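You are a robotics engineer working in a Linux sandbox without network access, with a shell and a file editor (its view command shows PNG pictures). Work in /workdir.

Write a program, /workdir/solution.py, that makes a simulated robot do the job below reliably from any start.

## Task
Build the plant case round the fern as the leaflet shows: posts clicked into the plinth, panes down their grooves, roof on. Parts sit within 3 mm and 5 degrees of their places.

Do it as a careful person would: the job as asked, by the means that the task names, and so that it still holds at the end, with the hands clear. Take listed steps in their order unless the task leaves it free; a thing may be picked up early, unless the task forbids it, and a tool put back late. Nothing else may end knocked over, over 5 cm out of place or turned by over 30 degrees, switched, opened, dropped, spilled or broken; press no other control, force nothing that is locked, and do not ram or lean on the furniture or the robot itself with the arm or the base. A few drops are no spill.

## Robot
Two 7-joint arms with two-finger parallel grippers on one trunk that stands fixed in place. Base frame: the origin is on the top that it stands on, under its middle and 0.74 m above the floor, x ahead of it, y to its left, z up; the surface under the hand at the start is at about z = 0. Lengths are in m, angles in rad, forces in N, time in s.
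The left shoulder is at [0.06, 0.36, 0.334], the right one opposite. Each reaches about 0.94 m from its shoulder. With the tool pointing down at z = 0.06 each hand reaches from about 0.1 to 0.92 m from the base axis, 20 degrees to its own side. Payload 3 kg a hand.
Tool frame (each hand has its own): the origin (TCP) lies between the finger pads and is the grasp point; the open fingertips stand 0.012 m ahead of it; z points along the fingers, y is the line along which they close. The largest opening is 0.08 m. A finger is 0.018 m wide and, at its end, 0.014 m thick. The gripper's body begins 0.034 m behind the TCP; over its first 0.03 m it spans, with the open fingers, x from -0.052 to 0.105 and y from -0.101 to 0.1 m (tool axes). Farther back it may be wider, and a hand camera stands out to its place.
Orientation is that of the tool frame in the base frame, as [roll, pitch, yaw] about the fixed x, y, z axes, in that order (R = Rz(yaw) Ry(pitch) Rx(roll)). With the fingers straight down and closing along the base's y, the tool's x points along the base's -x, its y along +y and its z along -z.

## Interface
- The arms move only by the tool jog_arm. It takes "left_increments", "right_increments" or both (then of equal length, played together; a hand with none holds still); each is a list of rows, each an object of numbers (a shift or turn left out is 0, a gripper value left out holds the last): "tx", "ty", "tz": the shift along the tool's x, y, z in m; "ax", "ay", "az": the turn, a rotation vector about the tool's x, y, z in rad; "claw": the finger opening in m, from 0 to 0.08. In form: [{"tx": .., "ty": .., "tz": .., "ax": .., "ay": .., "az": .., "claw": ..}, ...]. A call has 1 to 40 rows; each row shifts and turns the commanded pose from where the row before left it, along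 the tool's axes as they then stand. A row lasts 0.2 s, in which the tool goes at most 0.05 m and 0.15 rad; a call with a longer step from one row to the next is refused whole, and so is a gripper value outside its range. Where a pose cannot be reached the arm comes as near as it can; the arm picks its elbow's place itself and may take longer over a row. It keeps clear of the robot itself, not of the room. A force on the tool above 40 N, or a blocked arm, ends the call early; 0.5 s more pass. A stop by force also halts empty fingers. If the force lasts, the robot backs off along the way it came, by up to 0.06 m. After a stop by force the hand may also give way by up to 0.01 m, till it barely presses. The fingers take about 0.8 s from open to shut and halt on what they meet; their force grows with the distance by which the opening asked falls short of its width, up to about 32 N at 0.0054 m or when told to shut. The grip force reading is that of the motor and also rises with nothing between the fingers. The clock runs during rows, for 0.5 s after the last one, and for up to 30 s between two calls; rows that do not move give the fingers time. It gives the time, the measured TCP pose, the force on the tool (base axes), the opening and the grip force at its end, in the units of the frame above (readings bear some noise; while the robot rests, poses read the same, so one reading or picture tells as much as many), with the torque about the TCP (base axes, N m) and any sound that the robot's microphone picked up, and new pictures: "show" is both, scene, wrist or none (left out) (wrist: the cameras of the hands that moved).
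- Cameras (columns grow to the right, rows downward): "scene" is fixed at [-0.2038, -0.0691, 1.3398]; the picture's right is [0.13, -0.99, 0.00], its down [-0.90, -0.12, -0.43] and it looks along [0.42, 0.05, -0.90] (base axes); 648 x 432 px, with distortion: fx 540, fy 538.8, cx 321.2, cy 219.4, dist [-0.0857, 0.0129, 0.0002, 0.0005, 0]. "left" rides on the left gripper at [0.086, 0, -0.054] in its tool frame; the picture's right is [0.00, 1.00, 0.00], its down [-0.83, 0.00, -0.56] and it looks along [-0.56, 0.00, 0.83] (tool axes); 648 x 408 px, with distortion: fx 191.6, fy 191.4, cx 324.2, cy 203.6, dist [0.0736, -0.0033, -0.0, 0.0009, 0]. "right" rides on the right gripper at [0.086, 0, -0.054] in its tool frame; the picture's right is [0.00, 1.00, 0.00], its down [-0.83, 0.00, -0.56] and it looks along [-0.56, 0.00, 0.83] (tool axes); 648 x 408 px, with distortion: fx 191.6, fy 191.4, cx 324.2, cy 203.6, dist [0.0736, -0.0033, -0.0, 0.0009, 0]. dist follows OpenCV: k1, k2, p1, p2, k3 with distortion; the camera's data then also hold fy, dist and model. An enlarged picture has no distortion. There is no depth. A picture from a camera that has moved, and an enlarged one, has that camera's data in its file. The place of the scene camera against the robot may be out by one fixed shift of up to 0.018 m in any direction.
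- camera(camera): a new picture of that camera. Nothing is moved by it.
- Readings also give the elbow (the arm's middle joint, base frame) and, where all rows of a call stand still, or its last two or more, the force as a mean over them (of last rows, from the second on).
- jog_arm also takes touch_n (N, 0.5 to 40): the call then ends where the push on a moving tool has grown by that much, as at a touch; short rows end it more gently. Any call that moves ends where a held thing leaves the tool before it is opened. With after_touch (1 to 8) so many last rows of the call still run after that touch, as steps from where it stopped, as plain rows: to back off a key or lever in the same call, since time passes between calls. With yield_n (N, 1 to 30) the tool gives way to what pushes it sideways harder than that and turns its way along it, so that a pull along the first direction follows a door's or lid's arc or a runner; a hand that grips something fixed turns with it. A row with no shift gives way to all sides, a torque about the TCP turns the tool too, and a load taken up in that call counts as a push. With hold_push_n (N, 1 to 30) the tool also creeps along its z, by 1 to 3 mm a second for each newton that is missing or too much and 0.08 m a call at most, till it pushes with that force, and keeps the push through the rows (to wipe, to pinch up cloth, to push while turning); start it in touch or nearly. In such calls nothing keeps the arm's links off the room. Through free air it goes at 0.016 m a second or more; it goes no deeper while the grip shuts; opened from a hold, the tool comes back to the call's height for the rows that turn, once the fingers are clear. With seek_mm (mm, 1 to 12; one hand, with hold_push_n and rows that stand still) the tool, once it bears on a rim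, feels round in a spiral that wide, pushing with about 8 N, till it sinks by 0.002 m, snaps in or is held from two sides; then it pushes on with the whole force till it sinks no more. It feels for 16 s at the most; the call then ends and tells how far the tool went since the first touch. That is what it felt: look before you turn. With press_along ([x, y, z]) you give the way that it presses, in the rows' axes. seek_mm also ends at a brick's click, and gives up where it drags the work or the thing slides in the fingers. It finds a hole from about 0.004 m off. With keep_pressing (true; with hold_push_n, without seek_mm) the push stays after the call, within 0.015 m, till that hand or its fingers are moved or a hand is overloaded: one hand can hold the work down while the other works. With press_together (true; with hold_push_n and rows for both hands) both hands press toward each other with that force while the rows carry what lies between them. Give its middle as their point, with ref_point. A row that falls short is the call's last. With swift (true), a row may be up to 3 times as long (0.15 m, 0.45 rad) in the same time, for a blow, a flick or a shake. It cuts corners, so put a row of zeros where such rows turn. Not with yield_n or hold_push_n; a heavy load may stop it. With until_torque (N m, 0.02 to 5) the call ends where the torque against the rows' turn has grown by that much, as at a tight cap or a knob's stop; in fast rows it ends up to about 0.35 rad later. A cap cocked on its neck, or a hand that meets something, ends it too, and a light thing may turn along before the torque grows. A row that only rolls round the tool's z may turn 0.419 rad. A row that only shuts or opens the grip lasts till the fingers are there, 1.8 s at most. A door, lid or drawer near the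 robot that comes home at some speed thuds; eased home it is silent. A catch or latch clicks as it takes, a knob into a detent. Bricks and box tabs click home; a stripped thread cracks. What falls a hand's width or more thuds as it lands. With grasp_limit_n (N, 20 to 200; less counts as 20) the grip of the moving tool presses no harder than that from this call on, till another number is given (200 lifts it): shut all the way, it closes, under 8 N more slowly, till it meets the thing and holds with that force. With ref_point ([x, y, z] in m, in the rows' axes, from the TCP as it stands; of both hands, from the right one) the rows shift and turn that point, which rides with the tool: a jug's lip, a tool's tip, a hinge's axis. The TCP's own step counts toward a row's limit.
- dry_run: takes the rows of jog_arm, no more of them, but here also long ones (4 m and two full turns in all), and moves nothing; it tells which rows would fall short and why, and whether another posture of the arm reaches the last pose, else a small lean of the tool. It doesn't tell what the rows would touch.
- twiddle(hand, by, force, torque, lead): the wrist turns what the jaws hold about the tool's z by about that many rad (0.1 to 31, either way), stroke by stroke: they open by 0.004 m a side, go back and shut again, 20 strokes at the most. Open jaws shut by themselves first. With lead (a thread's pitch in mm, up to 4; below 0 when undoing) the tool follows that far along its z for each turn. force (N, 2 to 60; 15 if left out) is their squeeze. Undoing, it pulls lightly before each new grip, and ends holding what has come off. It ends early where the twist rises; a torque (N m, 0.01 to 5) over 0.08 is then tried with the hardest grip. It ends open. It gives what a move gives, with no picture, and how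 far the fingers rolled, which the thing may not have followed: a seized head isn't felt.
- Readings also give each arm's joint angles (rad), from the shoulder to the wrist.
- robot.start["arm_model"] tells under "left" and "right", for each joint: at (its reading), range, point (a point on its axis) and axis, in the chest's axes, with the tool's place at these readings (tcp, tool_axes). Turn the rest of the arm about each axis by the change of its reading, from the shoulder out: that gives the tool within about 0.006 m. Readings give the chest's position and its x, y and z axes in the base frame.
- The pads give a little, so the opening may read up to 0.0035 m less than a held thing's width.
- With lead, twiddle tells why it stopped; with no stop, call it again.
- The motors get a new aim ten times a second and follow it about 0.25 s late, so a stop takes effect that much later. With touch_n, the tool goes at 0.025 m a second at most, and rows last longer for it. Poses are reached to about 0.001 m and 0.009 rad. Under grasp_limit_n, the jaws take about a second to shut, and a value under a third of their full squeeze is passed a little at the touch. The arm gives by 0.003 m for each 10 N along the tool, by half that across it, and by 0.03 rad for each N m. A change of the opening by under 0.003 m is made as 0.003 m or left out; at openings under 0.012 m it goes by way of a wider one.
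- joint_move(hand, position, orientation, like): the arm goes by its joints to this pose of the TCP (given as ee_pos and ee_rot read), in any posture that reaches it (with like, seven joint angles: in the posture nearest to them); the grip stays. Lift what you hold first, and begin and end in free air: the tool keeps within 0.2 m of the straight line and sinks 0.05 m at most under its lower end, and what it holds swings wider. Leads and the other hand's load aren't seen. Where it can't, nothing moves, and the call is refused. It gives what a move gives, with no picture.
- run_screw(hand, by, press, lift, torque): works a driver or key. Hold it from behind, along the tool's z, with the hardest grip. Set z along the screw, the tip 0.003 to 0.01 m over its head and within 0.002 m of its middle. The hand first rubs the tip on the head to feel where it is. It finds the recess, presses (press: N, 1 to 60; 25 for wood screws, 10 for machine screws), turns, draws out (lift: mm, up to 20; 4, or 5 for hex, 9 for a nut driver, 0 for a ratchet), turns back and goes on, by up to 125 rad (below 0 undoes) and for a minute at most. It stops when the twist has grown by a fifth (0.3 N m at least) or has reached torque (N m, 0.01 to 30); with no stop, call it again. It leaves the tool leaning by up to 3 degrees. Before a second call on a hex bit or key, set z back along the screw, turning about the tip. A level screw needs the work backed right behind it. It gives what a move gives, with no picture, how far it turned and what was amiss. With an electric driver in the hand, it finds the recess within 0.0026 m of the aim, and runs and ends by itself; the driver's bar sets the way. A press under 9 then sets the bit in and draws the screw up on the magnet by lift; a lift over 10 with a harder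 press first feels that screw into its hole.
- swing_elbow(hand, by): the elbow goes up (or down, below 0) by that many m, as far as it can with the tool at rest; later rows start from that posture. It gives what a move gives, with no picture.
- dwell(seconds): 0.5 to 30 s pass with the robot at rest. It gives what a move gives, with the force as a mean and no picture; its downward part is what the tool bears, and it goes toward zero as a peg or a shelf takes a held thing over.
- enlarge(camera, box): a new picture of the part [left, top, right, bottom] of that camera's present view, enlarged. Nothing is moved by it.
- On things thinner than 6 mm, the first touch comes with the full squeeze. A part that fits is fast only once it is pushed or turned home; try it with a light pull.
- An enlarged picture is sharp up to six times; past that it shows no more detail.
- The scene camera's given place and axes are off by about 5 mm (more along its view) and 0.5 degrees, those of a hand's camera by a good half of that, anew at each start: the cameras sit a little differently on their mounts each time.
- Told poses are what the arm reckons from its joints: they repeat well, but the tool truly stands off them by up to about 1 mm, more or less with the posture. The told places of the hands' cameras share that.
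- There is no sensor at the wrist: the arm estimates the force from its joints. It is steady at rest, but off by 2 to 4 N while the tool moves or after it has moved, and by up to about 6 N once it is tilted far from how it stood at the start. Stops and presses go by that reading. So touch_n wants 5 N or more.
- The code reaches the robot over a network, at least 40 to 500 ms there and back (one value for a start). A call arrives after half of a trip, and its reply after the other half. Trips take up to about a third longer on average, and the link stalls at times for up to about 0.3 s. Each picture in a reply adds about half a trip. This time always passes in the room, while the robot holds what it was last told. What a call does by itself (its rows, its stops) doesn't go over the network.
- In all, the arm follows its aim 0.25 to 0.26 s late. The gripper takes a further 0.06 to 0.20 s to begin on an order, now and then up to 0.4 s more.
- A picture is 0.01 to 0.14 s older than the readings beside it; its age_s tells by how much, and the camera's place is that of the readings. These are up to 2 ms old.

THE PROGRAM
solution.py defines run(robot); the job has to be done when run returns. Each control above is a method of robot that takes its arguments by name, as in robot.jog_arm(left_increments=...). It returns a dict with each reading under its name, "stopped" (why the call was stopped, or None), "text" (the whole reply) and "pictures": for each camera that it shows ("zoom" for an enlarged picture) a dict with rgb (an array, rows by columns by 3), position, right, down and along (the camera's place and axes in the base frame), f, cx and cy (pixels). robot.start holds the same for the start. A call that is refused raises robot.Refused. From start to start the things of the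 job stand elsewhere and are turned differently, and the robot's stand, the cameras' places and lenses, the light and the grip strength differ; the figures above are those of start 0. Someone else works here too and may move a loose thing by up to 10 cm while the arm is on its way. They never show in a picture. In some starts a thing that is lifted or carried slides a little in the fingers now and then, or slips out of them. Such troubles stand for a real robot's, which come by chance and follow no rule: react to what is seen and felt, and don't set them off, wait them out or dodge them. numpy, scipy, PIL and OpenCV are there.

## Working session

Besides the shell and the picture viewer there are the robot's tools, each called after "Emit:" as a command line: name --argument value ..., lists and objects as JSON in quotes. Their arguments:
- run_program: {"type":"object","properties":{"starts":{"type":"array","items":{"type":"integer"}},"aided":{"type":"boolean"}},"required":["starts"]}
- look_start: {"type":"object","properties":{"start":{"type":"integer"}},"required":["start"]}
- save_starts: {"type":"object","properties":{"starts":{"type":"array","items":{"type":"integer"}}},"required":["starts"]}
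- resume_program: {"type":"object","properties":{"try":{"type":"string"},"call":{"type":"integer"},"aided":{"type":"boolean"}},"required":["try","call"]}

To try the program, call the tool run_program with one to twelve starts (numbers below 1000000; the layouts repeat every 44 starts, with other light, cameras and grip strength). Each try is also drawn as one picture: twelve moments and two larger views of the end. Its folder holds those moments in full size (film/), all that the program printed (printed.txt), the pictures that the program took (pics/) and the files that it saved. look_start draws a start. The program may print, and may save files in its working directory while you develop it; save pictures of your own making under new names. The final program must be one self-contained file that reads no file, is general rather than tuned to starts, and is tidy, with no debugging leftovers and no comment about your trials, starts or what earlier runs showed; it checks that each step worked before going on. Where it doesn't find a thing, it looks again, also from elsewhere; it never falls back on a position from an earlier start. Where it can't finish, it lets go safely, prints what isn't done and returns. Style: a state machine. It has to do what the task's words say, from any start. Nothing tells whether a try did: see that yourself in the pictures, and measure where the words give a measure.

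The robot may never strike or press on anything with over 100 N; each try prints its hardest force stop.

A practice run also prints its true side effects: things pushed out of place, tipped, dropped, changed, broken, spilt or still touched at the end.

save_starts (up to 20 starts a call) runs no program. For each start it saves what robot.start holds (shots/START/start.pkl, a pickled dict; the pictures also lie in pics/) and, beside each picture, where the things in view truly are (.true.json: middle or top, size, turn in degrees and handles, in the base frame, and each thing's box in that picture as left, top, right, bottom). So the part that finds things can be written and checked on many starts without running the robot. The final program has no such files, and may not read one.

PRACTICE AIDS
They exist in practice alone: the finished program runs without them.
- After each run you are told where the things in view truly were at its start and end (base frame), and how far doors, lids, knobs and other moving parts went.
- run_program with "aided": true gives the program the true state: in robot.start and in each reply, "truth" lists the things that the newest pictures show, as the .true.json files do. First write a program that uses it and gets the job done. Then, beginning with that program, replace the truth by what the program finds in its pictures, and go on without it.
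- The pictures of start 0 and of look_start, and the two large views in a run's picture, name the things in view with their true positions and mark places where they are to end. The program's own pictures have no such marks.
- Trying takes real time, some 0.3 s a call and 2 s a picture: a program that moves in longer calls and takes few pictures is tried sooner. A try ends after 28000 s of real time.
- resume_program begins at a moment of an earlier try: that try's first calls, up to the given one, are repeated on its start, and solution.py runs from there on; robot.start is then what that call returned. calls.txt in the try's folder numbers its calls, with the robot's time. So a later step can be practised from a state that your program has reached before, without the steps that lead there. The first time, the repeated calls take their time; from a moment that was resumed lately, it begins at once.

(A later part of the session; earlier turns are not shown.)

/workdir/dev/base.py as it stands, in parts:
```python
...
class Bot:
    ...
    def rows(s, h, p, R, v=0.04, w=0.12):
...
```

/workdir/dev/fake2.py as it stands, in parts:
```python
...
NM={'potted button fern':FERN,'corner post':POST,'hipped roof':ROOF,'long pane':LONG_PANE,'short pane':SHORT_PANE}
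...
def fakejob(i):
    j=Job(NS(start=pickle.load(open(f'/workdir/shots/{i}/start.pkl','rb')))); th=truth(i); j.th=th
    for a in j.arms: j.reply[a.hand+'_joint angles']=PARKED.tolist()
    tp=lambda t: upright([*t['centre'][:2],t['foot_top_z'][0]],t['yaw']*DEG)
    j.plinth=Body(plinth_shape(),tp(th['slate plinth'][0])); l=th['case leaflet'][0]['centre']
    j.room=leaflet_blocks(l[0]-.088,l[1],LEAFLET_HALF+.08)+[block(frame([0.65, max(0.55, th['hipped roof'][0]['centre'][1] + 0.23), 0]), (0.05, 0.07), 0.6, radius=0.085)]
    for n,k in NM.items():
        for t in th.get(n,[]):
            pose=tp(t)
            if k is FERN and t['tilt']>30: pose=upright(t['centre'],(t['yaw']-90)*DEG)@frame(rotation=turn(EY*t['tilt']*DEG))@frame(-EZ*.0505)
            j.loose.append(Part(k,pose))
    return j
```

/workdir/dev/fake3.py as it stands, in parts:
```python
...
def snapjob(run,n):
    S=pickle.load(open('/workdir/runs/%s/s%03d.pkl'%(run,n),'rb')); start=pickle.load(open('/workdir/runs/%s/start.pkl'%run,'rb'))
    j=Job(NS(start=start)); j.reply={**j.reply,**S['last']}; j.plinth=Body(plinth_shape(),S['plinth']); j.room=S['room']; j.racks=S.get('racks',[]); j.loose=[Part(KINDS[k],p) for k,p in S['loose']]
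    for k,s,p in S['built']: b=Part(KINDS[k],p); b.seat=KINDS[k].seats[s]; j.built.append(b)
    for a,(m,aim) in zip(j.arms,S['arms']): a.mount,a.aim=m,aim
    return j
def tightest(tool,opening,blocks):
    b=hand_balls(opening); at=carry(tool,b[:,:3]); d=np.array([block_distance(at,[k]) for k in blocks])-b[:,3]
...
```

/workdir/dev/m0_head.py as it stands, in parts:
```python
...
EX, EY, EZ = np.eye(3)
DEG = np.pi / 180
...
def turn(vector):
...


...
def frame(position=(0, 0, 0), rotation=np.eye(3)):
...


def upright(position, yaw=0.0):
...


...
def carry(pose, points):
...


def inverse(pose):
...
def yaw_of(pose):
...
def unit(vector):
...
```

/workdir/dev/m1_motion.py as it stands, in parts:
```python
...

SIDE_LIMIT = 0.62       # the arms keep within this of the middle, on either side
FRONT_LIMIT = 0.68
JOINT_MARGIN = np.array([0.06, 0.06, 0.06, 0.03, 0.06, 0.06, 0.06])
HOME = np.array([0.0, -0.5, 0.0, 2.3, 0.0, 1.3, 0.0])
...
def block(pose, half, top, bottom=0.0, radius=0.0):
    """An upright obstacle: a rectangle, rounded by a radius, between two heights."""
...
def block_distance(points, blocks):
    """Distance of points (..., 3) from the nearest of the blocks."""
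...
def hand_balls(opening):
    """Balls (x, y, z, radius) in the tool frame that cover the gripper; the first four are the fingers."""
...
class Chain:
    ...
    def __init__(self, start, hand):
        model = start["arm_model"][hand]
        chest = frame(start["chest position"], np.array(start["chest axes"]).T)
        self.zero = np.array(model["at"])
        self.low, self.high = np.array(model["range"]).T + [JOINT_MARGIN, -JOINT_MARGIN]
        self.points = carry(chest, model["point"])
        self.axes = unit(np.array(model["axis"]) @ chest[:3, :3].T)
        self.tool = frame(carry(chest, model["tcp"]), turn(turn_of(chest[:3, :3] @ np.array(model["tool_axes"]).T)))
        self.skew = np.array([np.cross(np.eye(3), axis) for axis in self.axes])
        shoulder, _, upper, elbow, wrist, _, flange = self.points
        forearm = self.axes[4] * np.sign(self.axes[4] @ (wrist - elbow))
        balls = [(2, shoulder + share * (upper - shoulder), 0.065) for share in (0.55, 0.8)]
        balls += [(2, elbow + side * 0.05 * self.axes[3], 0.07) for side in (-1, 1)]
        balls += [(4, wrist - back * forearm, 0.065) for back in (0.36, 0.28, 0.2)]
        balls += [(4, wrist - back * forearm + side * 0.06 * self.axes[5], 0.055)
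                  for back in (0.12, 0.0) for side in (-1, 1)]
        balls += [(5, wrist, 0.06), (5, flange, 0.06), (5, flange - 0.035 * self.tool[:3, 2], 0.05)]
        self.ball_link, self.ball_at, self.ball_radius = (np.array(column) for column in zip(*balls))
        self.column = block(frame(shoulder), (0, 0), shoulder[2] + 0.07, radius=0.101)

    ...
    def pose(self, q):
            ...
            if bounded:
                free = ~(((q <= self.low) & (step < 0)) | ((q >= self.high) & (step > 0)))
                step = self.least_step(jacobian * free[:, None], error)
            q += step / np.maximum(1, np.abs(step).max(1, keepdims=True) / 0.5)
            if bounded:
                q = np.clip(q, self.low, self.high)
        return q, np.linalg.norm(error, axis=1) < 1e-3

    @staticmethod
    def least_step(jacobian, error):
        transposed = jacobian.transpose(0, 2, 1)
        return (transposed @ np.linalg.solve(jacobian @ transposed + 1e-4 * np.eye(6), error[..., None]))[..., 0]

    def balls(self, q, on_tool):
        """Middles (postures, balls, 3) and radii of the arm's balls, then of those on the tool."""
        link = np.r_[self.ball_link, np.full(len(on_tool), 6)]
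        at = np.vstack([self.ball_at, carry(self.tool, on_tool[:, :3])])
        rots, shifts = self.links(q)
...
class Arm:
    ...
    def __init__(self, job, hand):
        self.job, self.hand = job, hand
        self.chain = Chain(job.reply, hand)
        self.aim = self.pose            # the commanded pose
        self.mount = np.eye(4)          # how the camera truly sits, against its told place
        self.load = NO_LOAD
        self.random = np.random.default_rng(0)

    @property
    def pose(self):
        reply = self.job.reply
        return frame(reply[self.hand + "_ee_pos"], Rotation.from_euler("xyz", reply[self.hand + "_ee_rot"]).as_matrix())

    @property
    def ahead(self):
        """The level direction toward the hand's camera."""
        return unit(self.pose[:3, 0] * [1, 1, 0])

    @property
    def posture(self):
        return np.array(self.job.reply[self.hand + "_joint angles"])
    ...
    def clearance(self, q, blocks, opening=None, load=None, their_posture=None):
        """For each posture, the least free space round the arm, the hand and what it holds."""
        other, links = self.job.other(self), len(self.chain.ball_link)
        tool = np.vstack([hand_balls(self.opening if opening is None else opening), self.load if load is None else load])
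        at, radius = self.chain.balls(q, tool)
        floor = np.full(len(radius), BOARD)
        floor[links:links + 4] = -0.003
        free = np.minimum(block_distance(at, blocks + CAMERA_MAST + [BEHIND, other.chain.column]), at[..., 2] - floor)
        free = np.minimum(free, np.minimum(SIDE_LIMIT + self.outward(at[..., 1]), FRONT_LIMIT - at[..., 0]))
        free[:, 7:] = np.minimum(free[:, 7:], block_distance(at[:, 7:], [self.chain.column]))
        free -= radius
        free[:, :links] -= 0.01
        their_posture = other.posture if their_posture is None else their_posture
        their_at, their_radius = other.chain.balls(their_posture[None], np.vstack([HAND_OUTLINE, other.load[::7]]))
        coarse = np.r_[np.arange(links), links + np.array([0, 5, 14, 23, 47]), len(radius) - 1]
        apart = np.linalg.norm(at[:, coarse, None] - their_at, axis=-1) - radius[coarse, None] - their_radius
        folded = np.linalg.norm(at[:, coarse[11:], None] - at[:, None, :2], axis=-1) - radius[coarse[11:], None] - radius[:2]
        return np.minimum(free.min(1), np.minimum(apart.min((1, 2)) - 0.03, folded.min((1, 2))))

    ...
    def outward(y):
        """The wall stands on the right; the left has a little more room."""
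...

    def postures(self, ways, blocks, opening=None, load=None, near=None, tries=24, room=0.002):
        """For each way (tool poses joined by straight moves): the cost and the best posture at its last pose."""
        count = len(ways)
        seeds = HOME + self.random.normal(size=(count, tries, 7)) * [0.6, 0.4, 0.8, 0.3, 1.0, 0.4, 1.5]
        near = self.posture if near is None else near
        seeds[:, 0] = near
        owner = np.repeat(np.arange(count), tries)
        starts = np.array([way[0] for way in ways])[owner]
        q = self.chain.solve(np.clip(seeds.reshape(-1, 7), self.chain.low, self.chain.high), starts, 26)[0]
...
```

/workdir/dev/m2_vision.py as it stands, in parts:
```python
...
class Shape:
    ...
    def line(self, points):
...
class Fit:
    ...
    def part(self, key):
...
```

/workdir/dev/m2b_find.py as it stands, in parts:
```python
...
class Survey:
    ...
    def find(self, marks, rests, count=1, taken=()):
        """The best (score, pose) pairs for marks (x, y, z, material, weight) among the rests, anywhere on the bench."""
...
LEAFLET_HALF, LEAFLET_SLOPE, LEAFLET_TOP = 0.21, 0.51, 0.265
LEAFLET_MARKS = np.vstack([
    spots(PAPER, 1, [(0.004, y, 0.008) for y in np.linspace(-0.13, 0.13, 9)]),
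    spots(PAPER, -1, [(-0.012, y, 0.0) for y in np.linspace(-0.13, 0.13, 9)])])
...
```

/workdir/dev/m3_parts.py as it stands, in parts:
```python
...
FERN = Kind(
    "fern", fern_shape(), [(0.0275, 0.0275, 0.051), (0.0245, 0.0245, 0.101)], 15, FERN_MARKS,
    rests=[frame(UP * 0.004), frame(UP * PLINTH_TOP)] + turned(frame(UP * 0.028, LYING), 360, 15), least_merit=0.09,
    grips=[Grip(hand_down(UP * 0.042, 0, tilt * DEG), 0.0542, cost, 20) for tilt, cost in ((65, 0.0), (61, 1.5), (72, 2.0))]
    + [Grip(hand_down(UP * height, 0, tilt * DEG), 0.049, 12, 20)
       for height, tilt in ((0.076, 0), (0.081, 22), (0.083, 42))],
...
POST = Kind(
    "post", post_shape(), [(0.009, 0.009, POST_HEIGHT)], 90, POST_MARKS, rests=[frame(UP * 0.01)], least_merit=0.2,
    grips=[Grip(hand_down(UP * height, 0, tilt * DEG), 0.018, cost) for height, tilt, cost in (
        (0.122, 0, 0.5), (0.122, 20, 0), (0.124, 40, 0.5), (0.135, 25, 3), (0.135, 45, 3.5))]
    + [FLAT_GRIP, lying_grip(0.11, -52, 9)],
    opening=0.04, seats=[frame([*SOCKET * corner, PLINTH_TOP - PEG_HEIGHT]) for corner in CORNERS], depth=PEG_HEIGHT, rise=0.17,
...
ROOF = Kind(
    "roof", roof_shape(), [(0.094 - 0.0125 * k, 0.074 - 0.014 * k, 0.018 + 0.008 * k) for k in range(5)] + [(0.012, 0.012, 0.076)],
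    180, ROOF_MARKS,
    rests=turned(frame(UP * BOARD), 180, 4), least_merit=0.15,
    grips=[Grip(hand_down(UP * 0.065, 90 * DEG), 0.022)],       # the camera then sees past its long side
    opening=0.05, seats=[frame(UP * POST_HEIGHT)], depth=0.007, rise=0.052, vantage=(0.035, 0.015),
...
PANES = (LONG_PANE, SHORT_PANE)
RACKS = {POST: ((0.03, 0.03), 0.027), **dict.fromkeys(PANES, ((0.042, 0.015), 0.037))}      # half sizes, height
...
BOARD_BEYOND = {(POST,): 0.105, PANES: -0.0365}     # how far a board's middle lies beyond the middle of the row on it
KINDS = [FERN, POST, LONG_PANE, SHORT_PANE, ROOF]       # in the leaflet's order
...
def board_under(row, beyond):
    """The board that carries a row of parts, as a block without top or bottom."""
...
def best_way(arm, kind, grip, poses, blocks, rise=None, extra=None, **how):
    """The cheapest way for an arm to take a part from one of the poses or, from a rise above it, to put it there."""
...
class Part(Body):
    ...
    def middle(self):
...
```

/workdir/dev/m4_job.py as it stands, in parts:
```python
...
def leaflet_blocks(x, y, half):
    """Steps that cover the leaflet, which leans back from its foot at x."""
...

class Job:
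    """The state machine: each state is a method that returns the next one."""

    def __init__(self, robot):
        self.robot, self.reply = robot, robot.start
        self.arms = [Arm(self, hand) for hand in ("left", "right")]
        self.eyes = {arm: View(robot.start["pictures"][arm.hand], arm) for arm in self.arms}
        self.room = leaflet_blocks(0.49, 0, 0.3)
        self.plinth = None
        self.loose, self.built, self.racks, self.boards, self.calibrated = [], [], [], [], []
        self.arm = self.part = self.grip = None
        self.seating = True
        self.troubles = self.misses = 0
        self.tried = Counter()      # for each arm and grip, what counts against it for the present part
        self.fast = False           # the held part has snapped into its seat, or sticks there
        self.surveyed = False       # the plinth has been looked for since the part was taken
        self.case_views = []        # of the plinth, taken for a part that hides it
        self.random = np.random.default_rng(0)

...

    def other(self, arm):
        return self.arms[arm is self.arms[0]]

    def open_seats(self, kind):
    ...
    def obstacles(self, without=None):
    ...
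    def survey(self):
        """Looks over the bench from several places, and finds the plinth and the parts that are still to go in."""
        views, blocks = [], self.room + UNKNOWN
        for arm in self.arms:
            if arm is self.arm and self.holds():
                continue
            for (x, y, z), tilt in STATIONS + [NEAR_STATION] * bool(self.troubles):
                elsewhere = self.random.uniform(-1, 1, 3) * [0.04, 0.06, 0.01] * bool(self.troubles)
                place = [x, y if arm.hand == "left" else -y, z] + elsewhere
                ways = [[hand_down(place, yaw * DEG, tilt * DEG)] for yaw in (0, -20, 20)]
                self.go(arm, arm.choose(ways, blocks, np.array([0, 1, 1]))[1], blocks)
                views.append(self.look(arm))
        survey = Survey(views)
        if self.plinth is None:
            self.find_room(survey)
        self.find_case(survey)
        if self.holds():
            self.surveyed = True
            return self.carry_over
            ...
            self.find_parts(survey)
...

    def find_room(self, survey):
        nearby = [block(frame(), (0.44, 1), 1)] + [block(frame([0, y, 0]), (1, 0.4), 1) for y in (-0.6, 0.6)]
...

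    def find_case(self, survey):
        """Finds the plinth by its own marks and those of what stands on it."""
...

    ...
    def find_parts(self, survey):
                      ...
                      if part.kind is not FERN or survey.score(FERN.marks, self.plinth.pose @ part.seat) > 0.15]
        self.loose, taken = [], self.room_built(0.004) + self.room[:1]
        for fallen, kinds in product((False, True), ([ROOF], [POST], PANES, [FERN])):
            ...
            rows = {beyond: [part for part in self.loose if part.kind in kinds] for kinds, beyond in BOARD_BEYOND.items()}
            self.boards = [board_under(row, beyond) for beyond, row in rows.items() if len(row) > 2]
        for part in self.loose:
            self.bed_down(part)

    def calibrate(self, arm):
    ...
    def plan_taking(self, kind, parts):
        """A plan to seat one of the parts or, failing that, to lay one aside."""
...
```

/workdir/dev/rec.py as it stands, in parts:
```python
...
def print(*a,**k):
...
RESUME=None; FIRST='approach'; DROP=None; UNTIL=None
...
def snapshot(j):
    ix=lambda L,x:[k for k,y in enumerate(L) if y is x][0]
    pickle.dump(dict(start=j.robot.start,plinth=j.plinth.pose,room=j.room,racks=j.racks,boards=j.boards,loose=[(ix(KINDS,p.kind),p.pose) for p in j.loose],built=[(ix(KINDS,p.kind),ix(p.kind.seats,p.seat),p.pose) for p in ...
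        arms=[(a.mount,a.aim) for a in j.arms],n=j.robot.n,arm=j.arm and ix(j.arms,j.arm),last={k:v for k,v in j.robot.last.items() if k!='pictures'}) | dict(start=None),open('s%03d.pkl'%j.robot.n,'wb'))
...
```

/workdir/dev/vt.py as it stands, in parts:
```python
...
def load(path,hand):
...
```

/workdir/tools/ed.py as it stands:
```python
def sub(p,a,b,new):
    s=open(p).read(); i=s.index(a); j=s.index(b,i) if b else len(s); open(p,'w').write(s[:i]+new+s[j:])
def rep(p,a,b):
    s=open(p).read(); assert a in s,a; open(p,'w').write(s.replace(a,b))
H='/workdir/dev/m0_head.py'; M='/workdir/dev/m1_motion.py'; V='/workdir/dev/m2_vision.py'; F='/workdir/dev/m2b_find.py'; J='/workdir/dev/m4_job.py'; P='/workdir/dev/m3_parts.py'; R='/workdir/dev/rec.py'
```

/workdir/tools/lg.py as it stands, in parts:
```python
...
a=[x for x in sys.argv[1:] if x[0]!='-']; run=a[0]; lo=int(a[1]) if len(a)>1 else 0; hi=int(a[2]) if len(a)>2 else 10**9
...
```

```bash
cd /workdir && ls dev; python3 tools/lg.py 029_start25 44 62 -a | cut -c1-200; python3 - <<'E'
exec(open('/workdir/dev/fake3.py').read())
import glob
j=snapjob('029_start25',31)
print(np.array(j.room))
for p in sorted(glob.glob('runs/029_start25/v0[456]*.pkl')):
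    d=pickle.load(open(p,'rb')); rep=d['rep']; a=j.arms[1]; q=np.array(rep['right_joint angles'])
    at,r=a.chain.balls(q[None],hand_balls(rep['right_opening'])); D=block_distance(at[0],j.room[:6])-r
    L=[t['centre'] for t in rep.get('truth',[]) if 'leaflet' in t['name']]
    print(p[-8:],q,'free %.3f'%D.min(),D.argmin(),at[0,D.argmin()],L)
E
```

```text
base.py
ex1.py
ex2.py
ex3.py
ex4.py
ex5.py
ex6.py
ex7.py
ex8.py
exjob.py
fake.py
fake2.py
fake3.py
kin0.py
m0_head.py
m1_motion.py
m2_vision.py
m2b_find.py
m3_parts.py
m4_job.py
mounts.pkl
rec.py
t_aside.py
t_fern.py
t_fern2.py
t_pane.py
t_peg.py
t_plan.py
t_post.py
t_ref.py
t_roof.py
t_surv.py
t_surv2.py
t_surv3.py
vt.py
vt2.py
44 carry_over joi right t 86.6 [0.3451, -0.0878, 0.1131] [-3.135, -1.133, 2.965] F [1.5, 2.4, -1.4] o 0.0544 {'e': '0.4 -0.5 -0.9'} 
45 carry_over jog right t 88.0 [0.4339, -0.1029, 0.1742] [-3.135, -1.133, 2.965] F [-1.4, 1.6, -1.5] o 0.0544 {'e': '0.6 0.2 0.2'} 
46 carry_over enlarge {'camera': 'right', 'box': [183, 159, 483, 347]} 
47 carry_over jog right t 89.6 [0.3448, -0.0871, 0.1142] [-3.136, -1.133, 2.967] F [2.1, 0.6, 0.3] o 0.0544 {'e': '0.1 0.2 0.2'} 
48 carry_over enlarge {'camera': 'right', 'box': [128, 147, 542, 408]} 
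48 # both <case sup 0.53/17> <fern held [-38.1 -0. 17.8] rot [-180. 65. 180.] sup 0.33/13> 
48 truth potted button fern [0.344, -0.087, 0.124] yaw -166.0 tilt 0 mine-true [0.8 -0.1 -1.3] yaw -9.7 tilt 0.2 
49 line_up jog right t 91.0 [0.3453, -0.0879, 0.105] [-3.134, -1.133, 2.965] F [0.2, 1.3, 0.9] o 0.0544 {'touch_n': 12, 'e': '-0.5 -0.2 -0.3'} 
50 line_up jog right t 93.5 [0.3458, -0.0877, 0.0775] [-3.134, -1.133, 2.967] F [0.8, -0.1, 1.6] o 0.0544 {'touch_n': 10, 'e': '-0.0 -0.1 0.2'} 
51 line_up enlarge {'camera': 'right', 'box': [134, 147, 548, 408]} 
51 # both <case sup 0.57/23> <fern held [-38.1 -0. 17.8] rot [-180. 65. -180.] sup 0.22/13> 
51 truth potted button fern [0.346, -0.087, 0.087] yaw -166.0 tilt 0 mine-true [-0.2 -0.7 -1.] yaw -9.6 tilt 0.2 
52 enter jog right t 94.8 [0.3458, -0.0877, 0.0777] [-3.134, -1.133, 2.967] F [0.7, -0.1, 1.5] o 0.0544 {'touch_n': 12, 'e': '0.2 0.3 0.2'} 
53 enter jog right t 95.6 [0.3457, -0.0876, 0.0754] [-3.134, -1.133, 2.967] F [0.6, 2.2, 0.7] o 0.0544 {'touch_n': 10, 'e': '0.1 0.3 0.5'} 
54 enter jog right t 96.3 [0.3457, -0.0884, 0.0753] [-3.134, -1.133, 2.965] F [0.7, 1.2, 0.1] o 0.0544 {'e': '0.2 -0.1 0.4'} 
55 enter jog right t 97.1 [0.3457, -0.0883, 0.0753] [-3.134, -1.133, 2.965] F [0.7, 1.3, 0.0] o 0.0544 {'e': '0.3 -0.5 0.4'} 
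56 enter jog right t 97.9 [0.3447, -0.0875, 0.0749] [-3.134, -1.133, 2.965] F [0.9, -0.1, 0.1] o 0.0544 {'e': '-0.6 -0.0 0.0'} 
56 # hover <fern held [-38.1 -0. 17.8] rot [-180. 65. -180.] sup 0.22/13> [-0.8888 0.4386 0.0434] 
56 truth potted button fern [0.344, -0.087, 0.085] yaw -166.0 tilt 0 mine-true [0.7 -0.5 -1.6] yaw -9.7 tilt 0.2 
57 enter jog right t 100.4 [0.3457, -0.0872, 0.0631] [-3.133, -1.133, 2.963] F [0.7, 1.0, 1.1] o 0.0544 {'touch_n': 6, 'e': '0.4 0.3 2.3'} stopped in row 8 (right hand): touch 
57 # entered 0.0078 
57 # lowered -0.0002 
58 release jog right t 101.6 [0.3457, -0.0872, 0.0631] [-3.133, -1.133, 2.963] F [1.0, 1.1, 0.9] o 0.0745 {'e': '0.4 0.3 0.0'} 
59 release jog right t 102.9 [0.3989, -0.0964, 0.0887] [-3.135, -1.131, 2.967] F [0.5, 1.4, 1.8] o 0.0745 {'e': '0.0 0.0 0.2'} 
60 check enlarge {'camera': 'right', 'box': [103, 106, 582, 408]} 
61 check enlarge {'camera': 'right', 'box': [200, 114, 451, 272]} 
61 # check <case sup 0.51/38> <fern [346. -88.3 21.3] rot [0.07 -0.05 -9.79] sup 0.67/53> [0.8 0.4 0.1] rot [0.05 -0.06 -0.] 
61 truth potted button fern [0.345, -0.087, 0.073] yaw -166.0 tilt 0 mine-true [1. -1.4 -1.2] yaw -9.8 tilt 0.1 
61 # plan post left 0.9741 [0. 0. 122.] rot [180. -20. 180.] 
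62 approach jog left t 107.7 [0.3921, 0.3607, 0.7931] [-3.137, 0.639, -3.14] F [-0.3, -1.9, 0.8] o 0.0401 {'e': '-0.2 0.4 0.5'} 
[[ 0.659 -0.063  0.     0.11   0.29   0.     0.     0.045]
 [ 0.682 -0.063  0.     0.11   0.29   0.     0.     0.09 ]
 [ 0.705 -0.063  0.     0.11   0.29   0.     0.     0.135]
 [ 0.728 -0.063  0.     0.11   0.29   0.     0.     0.18 ]
 [ 0.751 -0.063  0.     0.11   0.29   0.     0.     0.225]
 [ 0.774 -0.063  0.     0.11   0.29   0.     0.     0.27 ]
 [ 0.65   0.56   0.     0.05   0.07   0.085  0.     0.6  ]]
v046.pkl [0.141 0.559 0.253 1.857 0.412 1.745 0.449] free 0.030 64 [ 0.563 -0.125  0.235] [[0.647, -0.055, 0.133]]
v048.pkl [0.194 0.515 0.288 2.143 0.476 1.494 0.391] free 0.080 64 [ 0.474 -0.109  0.176] [[0.647, -0.055, 0.133]]
v051.pkl [0.204 0.606 0.276 2.115 0.461 1.436 0.372] free 0.060 64 [ 0.475 -0.11   0.139] [[0.647, -0.055, 0.133]]
v060.pkl [0.18  0.665 0.248 1.95  0.41  1.55  0.391] free 0.020 64 [ 0.528 -0.118  0.15 ] [[0.656, -0.054, 0.134]]
v061.pkl [0.18  0.665 0.248 1.95  0.41  1.55  0.391] free 0.020 64 [ 0.528 -0.118  0.15 ] [[0.656, -0.054, 0.134]]
v067.pkl [ 0.    -0.7    0.002  1.702  0.     1.497  0.   ] free 0.575 15 [ 0.395 -0.315  0.79 ] []
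```

```bash
cd /workdir && python3 - <<'E'
exec(open('/workdir/dev/fake3.py').read())
j=snapjob('029_start25',31)
rep=pickle.load(open('runs/029_start25/v060.pkl','rb'))['rep']; a=j.arms[1]; q=np.array(rep['right_joint angles'])
at,r=a.chain.balls(q[None],hand_balls(rep['right_opening'])); D=block_distance(at[0],j.room[:6])-r
T=a.chain.pose(q)
for k in list(range(15))+[64]: print(k,at[0,k],r[k],'%.3f'%D[k],carry(inverse(T),at[0,k]))
print(carry(inverse(a.chain.tool),a.chain.points))
E
ls runs/029_start25/film | head -20
```

```text
0 [ 0.166 -0.341  0.471] 0.065 0.470 [ 0.426 -0.281  0.009]
1 [ 0.214 -0.332  0.533] 0.065 0.456 [ 0.462 -0.265 -0.059]
2 [ 0.328 -0.34   0.526] 0.07 0.352 [ 0.407 -0.253 -0.159]
3 [ 0.292 -0.248  0.541] 0.07 0.390 [ 0.443 -0.169 -0.119]
4 [ 0.389 -0.266  0.555] 0.065 0.331 [ 0.414 -0.171 -0.215]
5 [ 0.423 -0.241  0.487] 0.065 0.259 [ 0.34  -0.14  -0.213]
6 [ 0.458 -0.217  0.42 ] 0.065 0.190 [ 0.266 -0.11  -0.211]
7 [ 0.493 -0.248  0.331] 0.055 0.127 [ 0.169 -0.135 -0.21 ]
8 [ 0.492 -0.135  0.372] 0.055 0.145 [ 0.215 -0.024 -0.21 ]
9 [ 0.544 -0.211  0.23 ] 0.055 0.034 [ 0.058 -0.089 -0.207]
10 [ 0.544 -0.098  0.271] 0.055 0.052 [ 0.104  0.022 -0.207]
11 [ 0.544 -0.154  0.25 ] 0.06 0.040 [ 0.081 -0.034 -0.207]
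12 [ 0.488 -0.111  0.131] 0.06 0.033 [-0.   0.  -0.1]
13 [ 0.519 -0.117  0.146] 0.05 0.026 [-0.     0.    -0.135]
14 [ 0.389 -0.139  0.087] 0.01 0.156 [ 0.    -0.043  0.003]
64 [ 0.528 -0.118  0.15 ] 0.048 0.020 [-0.     0.    -0.145]
[[ 0.488 -0.1    0.016]
 [ 0.488 -0.1    0.016]
 [ 0.539 -0.105 -0.296]
 [ 0.459 -0.089 -0.309]
 [ 0.086 -0.016 -0.207]
 [ 0.086 -0.016 -0.207]
 [-0.     0.    -0.1  ]]
00_0s.png
01_18s.png
02_36s.png
03_65s.png
04_86s.png
05_96s.png
06_114s.png
07_128s.png
08_152s.png
09_192s.png
10_216s.png
11_248s.png
```

```bash
cd /workdir; mkdir -p bak/029 && cp dev/m*.py dev/rec.py bak/029/; python3 - <<'E'
exec(open('tools/ed.py').read())
rep(M,"""        balls += [(5, wrist, 0.06), (5, flange, 0.06), (5, flange - 0.035 * self.tool[:3, 2], 0.05)]
""","""        balls += [(5, wrist, 0.06)] + [(5, flange - back * self.tool[:3, 2], 0.045) for back in (0.02, 0.085, 0.145)]
""")
E
cat > dev/t_model.py <<'E'
exec(open('/workdir/dev/fake2.py').read())
ims=[]
for s in map(int,sys.argv[1:]):
    st=pickle.load(open(f'/workdir/shots/{s}/start.pkl','rb')); j=Job(NS(start=st)); c=st['pictures']['scene']
    im=cv2.resize(c['rgb'][:,:,::-1],None,fx=1.5,fy=1.5); R=np.array([c['right'],c['down'],c['along']]); K=np.array([[c['f'],0,c['cx']],[0,c.get('fy',c['f']),c['cy']],[0,0,1]])
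    mask=np.zeros(im.shape[:2],np.uint8)
    for a in j.arms:
        m=np.zeros(im.shape[:2],np.uint8)
        at,r=a.chain.balls(a.posture[None],hand_balls(a.opening)); r=r+0.01*(np.arange(len(r))<len(a.chain.ball_link))
        g=np.random.default_rng(0); U=unit(g.normal(size=(300,3)))
        for p,rr in zip(at[0],r):
            L=(p+rr*U-c['position'])@R.T
            if L[:,2].min()<.05 or (np.abs(L[:,:2])/L[:,2:]).max()>1.6: continue
            px=cv2.projectPoints(L,np.zeros(3),np.zeros(3),K,np.array(c['dist'],float))[0][:,0]*1.5
            cv2.fillConvexPoly(m,cv2.convexHull(px.astype(np.int32)),255)
        cv2.drawContours(im,cv2.findContours(m,cv2.RETR_LIST,cv2.CHAIN_APPROX_NONE)[0],-1,(0,0,255) if a.hand=='left' else (255,0,0),1)
    ims.append(im)
cv2.imwrite('/workdir/view/m2.png',np.vstack([np.hstack(ims[i:i+2]) for i in range(0,len(ims),2)]))
E
python3 dev/t_model.py 4 35 25 24
```

```text
(no output)
```

View /workdir/view/m2.png

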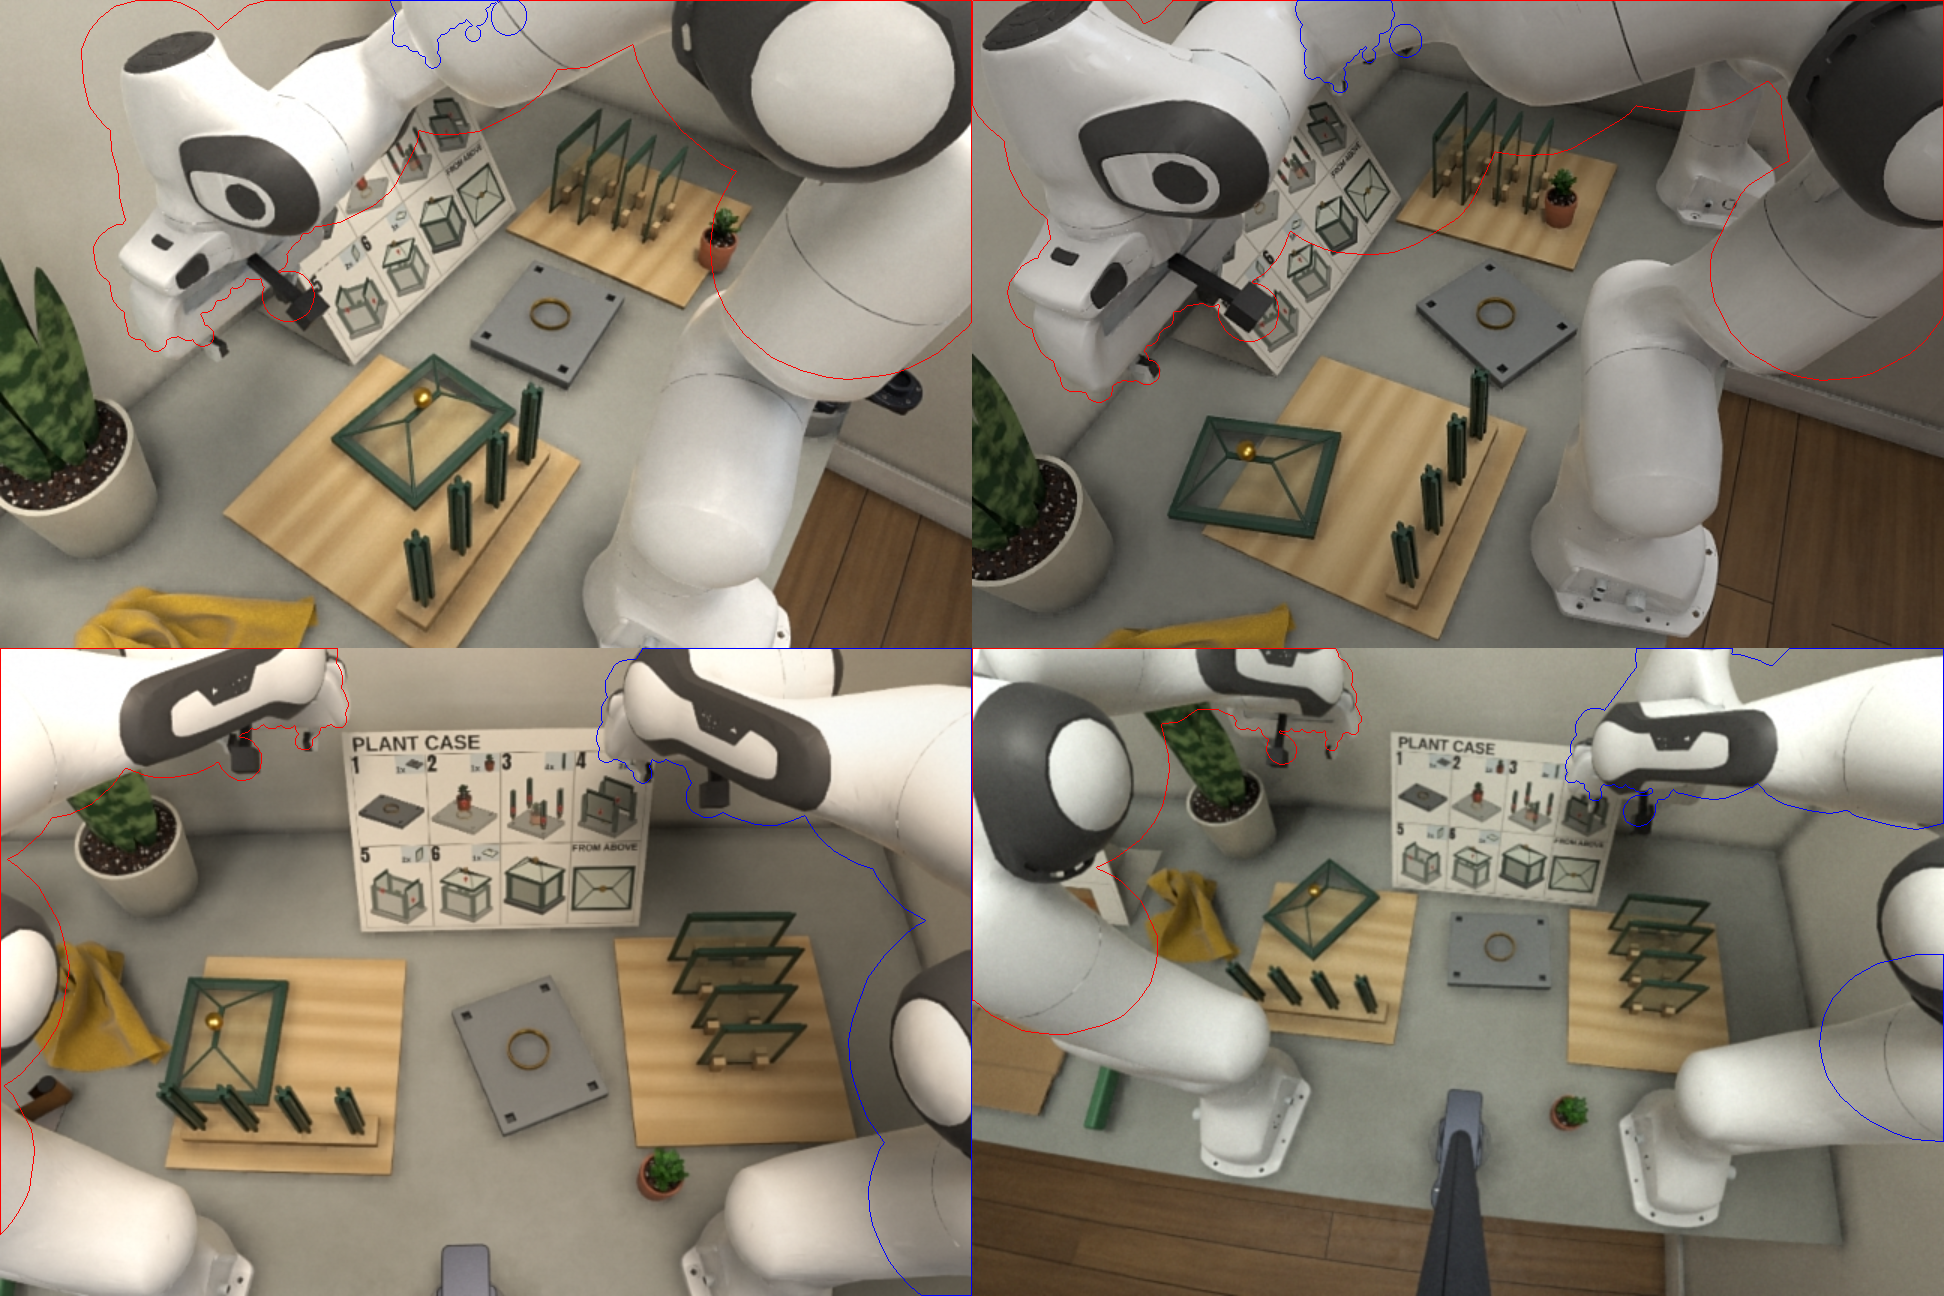

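```bash
cd /workdir && python3 - <<'E'
exec(open('tools/ed.py').read())
rep(M,"for back in (0.02, 0.085, 0.145)]","for back in (0.02, 0.08, 0.135)]")
rep(M,"FRONT_LIMIT = 0.68\n","")
rep(M,"""        free = np.minimum(free, np.minimum(SIDE_LIMIT + self.outward(at[..., 1]), FRONT_LIMIT - at[..., 0]))
""","""        free = np.minimum(free, SIDE_LIMIT - np.abs(at[..., 1] - 0.04))
""")
rep(M,"SIDE_LIMIT = 0.62       # the arms keep within this of the middle, on either side","SIDE_LIMIT = 0.68       # the arms keep within this of the middle, on either side")
sub(M,"    @staticmethod\n    def outward","    def postures","")
rep(J,"""class Job:
""",'''def corner_blocks(x, y):
    """The two walls, the tall plant and the tools on the left, by the middle of the row of panes in that corner."""
    return [block(frame([x + 0.81, 0, 0]), (0.5, 2), 2), block(frame([0, y - 0.8, 0]), (2, 0.5), 2),
            block(frame([x + 0.247, y + 0.86, 0]), (0, 0), 0.6, radius=0.125), block(frame([x - 0.1, y + 1.14, 0]), (0.5, 0.3), 0.1)]


class Job:
''')
rep(J,"        self.room = leaflet_blocks(0.49, 0, 0.3)\n        self.plinth = None","        self.leaflet, self.corner = leaflet_blocks(0.49, 0, 0.3), corner_blocks(0.355, -0.225)      # the nearest they may be\n        self.plinth = None")
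rep(J,"    def other(self, arm):","    @property\n    def room(self):\n        return self.leaflet + self.corner\n\n    def other(self, arm):")
sub(J,"    def find_room(","    def find_case",'''    def find_leaflet(self, survey):
        nearby = [block(frame(), (0.44, 1), 1)] + [block(frame([0, y, 0]), (1, 0.4), 1) for y in (-0.6, 0.6)]
        score, pose = survey.find(LEAFLET_MARKS, [frame()], taken=nearby)[0]
        if score > 0.6:
            self.leaflet = leaflet_blocks(*pose[:2, 3], LEAFLET_HALF + 0.08)

''')
rep(J,"self.find_room(survey)","self.find_leaflet(survey)")
rep(J,"self.room[:1]","self.leaflet[:1]")
rep(J,"""            self.boards = [board_under(row, beyond) for beyond, row in rows.items() if len(row) > 2]
""","""            self.boards = [board_under(row, beyond) for beyond, row in rows.items() if len(row) > 2]
            if len(rows[BOARD_BEYOND[PANES]]) == 4:
                self.corner = corner_blocks(*np.median([part.middle[:2] for part in rows[BOARD_BEYOND[PANES]]], 0))
""")
rep(R,"room=j.room,","room=j.room,corner=j.corner,")
rep(R,"j.room=S['room'];","j.leaflet=S['room'][:6]; j.corner=S.get('corner') or corner_blocks(*np.median([p[:2,3] for k,p in pickle.load(open('/workdir/runs/%s/s031.pkl'%RESUME[0],'rb'))['loose'] if KINDS[k] in PANES],0));")
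rep('/workdir/dev/fake3.py',"j.room=S['room'];","j.leaflet=S['room'][:6]; j.boards=S.get('boards',[]); j.corner=S.get('corner') or corner_blocks(*np.median([p[:2,3] for k,p in pickle.load(open('/workdir/runs/%s/s031.pkl'%run,'rb'))['loose'] if KINDS[k] in PANES],0));")
sub('/workdir/dev/fake2.py',"    j.room=leaflet_blocks","    for n,k in NM","    j.leaflet=leaflet_blocks(l[0]-.088,l[1],LEAFLET_HALF+.08); b=th['long pane']; j.corner=corner_blocks(max(t['centre'][0] for t in b)-.0825,b[0]['centre'][1])\n")
rep('/workdir/dev/fake2.py',"    return j\n","    j.racks=[block(p.pose,*RACKS[p.kind]) for p in j.loose if p.kind in RACKS]; j.boards=[board_under([p for p in j.loose if p.kind in kinds],beyond) for kinds,beyond in BOARD_BEYOND.items() if any(p.kind in kinds for p in j.loose)]\n    return j\n")
E
cat dev/t_plan.py; grep -n "FRONT_LIMIT\|outward" dev/m*.py
```

```text
exec(open('/workdir/dev/fake2.py').read())
for i in map(int,sys.argv[1:]):
    j=fakejob(i); f=[p for p in j.loose if p.kind is FERN]
    if not f: print(i,'no fern'); continue
    if i in (2,6,16,43): f[0].pose=f[0].pose@frame(EZ*.101,turn(EY*np.pi))
    t=time.time(); out=[]
    import builtins
    def TRACE(*a): out.append(a)
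    p=j.plan(FERN,f,FERN.grips,FERN.seats); how='seat'
    if p is None: p=j.plan(FERN,f,FERN.spare_grips,FERN.asides); how='aside'
    print(i,f[0].pose[:3,3],'lean %.0f'%(lean_of(f[0].pose)/DEG),how,p and (p[0].hand,(FERN.grips+FERN.spare_grips).index(p[2]),'cost %.1f'%out[-1][3]),'%.1fs'%(time.time()-t),flush=True)
```

```bash
cd /workdir && python3 - <<'E'
exec(open('tools/ed.py').read())
rep(J,"if len(rows[BOARD_BEYOND[PANES]]) == 4:","if len(rows[BOARD_BEYOND[PANES]]) > 2:")
E
cat > dev/t_all.py <<'E'
exec(open('/workdir/dev/fake2.py').read())
out=[]
def TRACE(*a): out.append(a)
for i in map(int,sys.argv[1:]):
    j=fakejob(i); t=time.time(); line=[]
    for f in j.loose:
        if f.kind is FERN and i in (2,6,16,43): f.pose=f.pose@frame(EZ*.101,turn(EY*np.pi))
    for kind in KINDS:
        for _ in kind.seats:
            parts=[p for p in j.loose if p.kind is kind]
            seats=j.open_seats(kind); p=Part(kind,np.eye(4)); seat=seats[0]
            if not parts: line.append('%s:-'%kind.name[0])
            else:
                plan=j.plan_taking(kind,parts)
                if not plan: line.append('%s:NONE'%kind.name[0]); j.loose.remove(parts[0])
                else:
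                    arm,p,grip,way=plan; j.loose.remove(p); line.append('%s%s%s%d:%.0f'%(kind.name[0],arm.hand[0].upper(),'' if j.seating else 'aside',(kind.grips+list(kind.spare_grips)).index(grip),out[-1][3]))
                    if j.seating:
                        poses=[j.plinth.pose@s for s in seats]; w=best_way(arm,kind,grip.pose,poses,j.obstacles(),kind.rise,[-3*np.linalg.norm(q[:2,3]-arm.chain.points[0,:2]) for q in poses],tries=32,room=-0.001); seat=seats[w.index]
                        if np.isinf(w.cost): line.append('NOSEAT')
            p.seat=seat; j.built.append(p)
    print(i,' '.join(line),'%.0fs'%(time.time()-t),flush=True)
E
export OMP_NUM_THREADS=1 OPENBLAS_NUM_THREADS=1; (python3 dev/t_all.py $(seq 0 2 43) > view/all_a.txt 2>&1 &) ; timeout 570 python3 dev/t_all.py $(seq 1 2 43) > view/all_b.txt 2>&1; sort -n view/all_a.txt view/all_b.txt
```

```text
0 fR0:2 pL1:1 pR1:1 pR2:2 pL2:2 lR0:4 lR0:4 sL0:3 sL0:2 rL0:1 12s
1 fLaside10:4 pR1:1 pR0:2 pL2:3 pR1:1 lR0:4 lR0:4 sL0:3 sL0:2 rL0:1 33s
2 fL0:3 pL1:1 pL2:1 pR1:1 pR2:2 lR0:4 lR0:4 sL0:3 sL0:2 rR0:1 12s
3 fR0:2 pL1:1 pL2:1 pR1:2 pL2:2 lR0:4 lR0:3 sL0:3 sL0:2 rL0:1 11s
4 fL4:13 pR1:1 pL2:3 pL2:3 pR1:2 lR0:4 lR0:3 sL0:3 sL0:1 rL0:1 15s
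5 f:- pR1:1 pR0:1 pL2:3 pL2:2 lR0:4 lR0:4 sL0:3 sL0:2 rL0:1 9s
6 fLaside10:4 pL1:1 pL2:1 pR2:2 pR2:2 lR0:4 lR0:4 sL0:3 sL0:2 rL0:1 32s
7 fLaside10:3 pL1:1 pR1:1 pR1:2 pL2:1 lR0:4 lR0:3 sL0:3 sL0:2 rR0:1 30s
8 fR0:3 pR0:1 pR1:1 pL2:3 pL2:2 lR0:4 lR0:3 sL0:3 sL0:2 rR0:1 12s
9 fR0:2 pR0:1 pR0:1 pL2:3 pR1:1 lR0:4 lR0:4 sL0:3 sL0:1 rL0:1 11s
10 fR0:2 pL1:1 pR0:1 pR1:1 pL2:2 lR0:4 lR0:4 sL0:3 sL0:2 rL0:1 11s
11 fR0:2 pL1:1 pR0:1 pR2:3 pL2:2 lR0:4 lR0:4 sL0:3 sL0:2 rR0:1 11s
12 f:- pR1:1 pR2:2 pL2:3 pL2:2 lR0:4 lR0:4 sL0:3 sL0:1 rL0:1 8s
13 fR0:2 pL1:1 pR1:1 pR1:2 pL2:1 lR0:4 lR0:4 sL0:3 sL0:2 rL0:1 11s
14 fLaside8:7 pR1:1 pL2:3 pR2:3 pL2:1 lR0:4 lR0:3 sL0:3 sL0:1 rL0:1 31s
15 fR0:2 pL1:1 pR1:1 pR2:2 pL2:2 lR0:4 lR0:3 sL0:3 sL0:2 rL0:1 11s
16 fLaside6:2 pL1:1 pL2:1 pR2:2 pR2:2 lR0:4 lR0:3 sL0:3 sL0:2 rR0:1 12s
17 fR0:3 pR1:1 pR2:3 pL2:4 pR2:4 lR0:4 lL0:4 sL0:3 sL0:1 rR0:1 11s
18 fR0:3 pL2:1 pR1:1 pL2:3 pR2:2 lR0:4 lR0:3 sL0:3 sL0:2 rR0:1 11s
19 fL0:3 pL1:1 pR1:1 pR1:1 pR2:2 lR0:4 lR0:4 sL0:3 sL0:2 rL0:1 11s
20 f:- pL1:1 pL2:1 pR2:2 pR2:2 lR0:4 lR0:3 sL0:3 sL0:2 rL0:1 8s
21 fR0:3 pR1:1 pR2:3 pL2:3 pL2:1 lL0:4 lR0:3 sL0:3 sL0:2 rL0:1 11s
22 fR0:4 pR1:1 pR1:2 pL2:3 pL2:1 lR0:4 lR0:4 sL0:3 sL0:1 rL0:1 11s
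23 fR0:3 pL1:1 pR1:1 pR1:2 pL2:2 lR0:4 lR0:4 sL0:3 sL0:2 rL0:1 10s
24 fL4:14 pR0:1 pR2:2 pR2:3 pR2:4 lR0:4 lL0:4 sL0:3 sL0:2 rL0:1 14s
25 fR0:3 pL1:1 pR1:1 pR2:2 pL2:2 lR0:4 lR0:4 sL0:3 sL0:2 rR0:1 11s
26 f:- pR1:1 pL2:1 pL2:3 pL2:2 lR0:4 lR0:4 sL0:3 sL0:2 r:NONE 8s
27 fR0:2 pR1:1 pL2:3 pL2:3 pL2:2 lR0:4 lR0:4 sL0:3 sL0:2 rL0:1 11s
28 f:- pR1:1 pR2:2 pL2:3 pL2:1 lR0:4 lR0:4 sL0:3 sL0:1 rL0:1 9s
29 fL0:4 pL2:2 pR2:2 pL2:3 pL2:2 lR0:4 lR0:4 sL0:3 sL0:2 rL0:1 11s
30 f:- pL1:1 pR0:1 pR2:3 pR2:4 lR0:4 lL0:4 sL0:2 s:- rL0:1 8s
31 fR0:3 pL2:1 pR2:2 pR2:3 pL2:2 lR0:4 lR0:3 sL0:3 sL0:1 rL0:1 12s
32 fR0:3 pR0:1 pR2:2 pL2:3 pL2:2 lR0:4 lR0:3 sL0:3 sL0:2 rL0:1 11s
33 fLaside8:3 pL1:1 pL2:1 pR1:1 pL2:2 lR0:4 lR0:3 sL0:3 sL0:2 rL0:1 28s
34 f:- pR1:1 pL2:3 pR1:1 pL2:2 lR0:4 lR0:3 sL0:3 sL0:1 rR0:1 9s
35 fL1:5 pL2:2 pR2:2 pL2:3 pR2:2 lR0:4 lL0:4 sR0:3 sL0:5 rL0:1 9s
36 fL0:3 pL2:1 pR1:2 pL2:3 pL2:2 lR0:4 lR0:4 sL0:3 sL0:1 rL0:1 11s
37 fR0:2 pR0:1 pR1:1 pL2:3 pL2:2 lR0:4 lR0:4 sL0:3 sL0:2 rL0:1 11s
38 fR0:3 pR0:1 pR0:1 pR2:4 pL5:10 lR0:4 lL0:4 sL0:3 sL0:3 rL0:1 10s
39 fL4:14 pL2:1 pR1:1 pR2:4 pL5:10 lR0:4 lL0:4 sL0:3 sL0:2 rR0:1 14s
40 f:- pR1:1 pL2:3 pL2:3 pL2:2 lR0:4 lR0:4 sL0:3 sL0:2 rR0:1 9s
41 fL4:15 pL1:1 pL2:1 pR2:2 pL2:2 lR0:4 lR0:3 sL0:3 sL0:2 rL0:1 14s
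42 fR0:3 pL2:1 pR0:1 pL2:3 pL2:2 lR0:4 lR0:4 sL0:3 sL0:1 rR0:1 11s
43 fLaside10:4 pL1:1 pR1:1 pR1:2 pL2:2 lR0:4 lR0:3 sL0:3 sL0:2 rR0:1 31s
```

```bash
cd /workdir && cat > dev/t_x.py <<'E'
exec(open('/workdir/dev/fake3.py').read())
j=fakejob(26); r=[p for p in j.loose if p.kind is ROOF][0]; print(r.pose[:3,3],yaw_of(r.pose)/DEG,j.plinth.pose[:3,3],yaw_of(j.plinth.pose)/DEG)
j.loose=[r]
for k in KINDS[:-1]:
    for s in k.seats: p=Part(k,np.eye(4)); p.seat=s; j.built.append(p)
g=ROOF.grips[0]
for yaw in (0,180): print(tightest(r.pose@upright((0,0,0),yaw*DEG)@g.pose,.05,j.obstacles(r)))
for a in j.arms:
    print(a.hand,best_way(a,ROOF,g.pose,[j.plinth.pose@ROOF.seats[0]],j.obstacles(r),ROOF.rise,tries=64).cost,best_way(a,ROOF,g.pose,[r.pose],j.obstacles(r),tries=64).cost)
for i in (38,39):
    j=fakejob(i); P=[p for p in j.loose if p.kind is POST]; p=max(P,key=lambda p:p.pose[1,3]); j.loose=[q for q in j.loose if q.kind is not POST and q.kind is not FERN]+[p]; print(i,p.pose[:3,3])
    for a in j.arms:
        print(a.hand,np.round([best_way(a,POST,g.pose,[p.pose],j.obstacles(p),tries=32).cost for g in POST.grips],1),[np.round([best_way(a,POST,g.pose,[j.plinth.pose@s],j.obstacles(p),POST.rise,tries=32).cost for s in POST.seats],1) for g in POST.grips[:3]])
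E
python3 dev/t_x.py
```

```text
[0.506 0.388 0.009] -4.0 [0.317 0.107 0.   ] 19.999999999999996
free -0.0124 ball [ 0.    -0.08  -0.056  0.025] block [0.698 0.08  0.    0.11  0.29  0.    0.    0.135]
free -0.0124 ball [ 0.     0.08  -0.056  0.025] block [0.698 0.08  0.    0.11  0.29  0.    0.    0.135]
left 0.40196723269415074 inf
right 0.4610924793822926 inf
38 [0.2   0.348 0.012]
left [inf inf inf inf inf 1.4 0.6] [array([0.5, 0.5, 0.4, 0.4]), array([0.4, 0.5, 0.4, 0.4]), array([0.5, 0.6, 0.5, 0.4])]
right [inf inf inf inf inf 0.7 0.8] [array([0.5, inf, 0.3, 0.4]), array([0.4, 0.4, 0.3, 0.4]), array([0.4, 0.3, 0.3, 0.4])]
39 [0.2   0.383 0.012]
left [inf inf inf inf inf 1.4 0.6] [array([0.6, 0.5, 0.4, 0.4]), array([0.4, 0.5, 0.4, 0.4]), array([0.5, 0.5, 0.5, 0.4])]
right [inf inf inf inf inf inf inf] [array([0.5, inf, 0.4, 0.4]), array([0.5, 0.4, 0.3, 0.4]), array([0.5, 0.4, 0.3, 0.4])]
```

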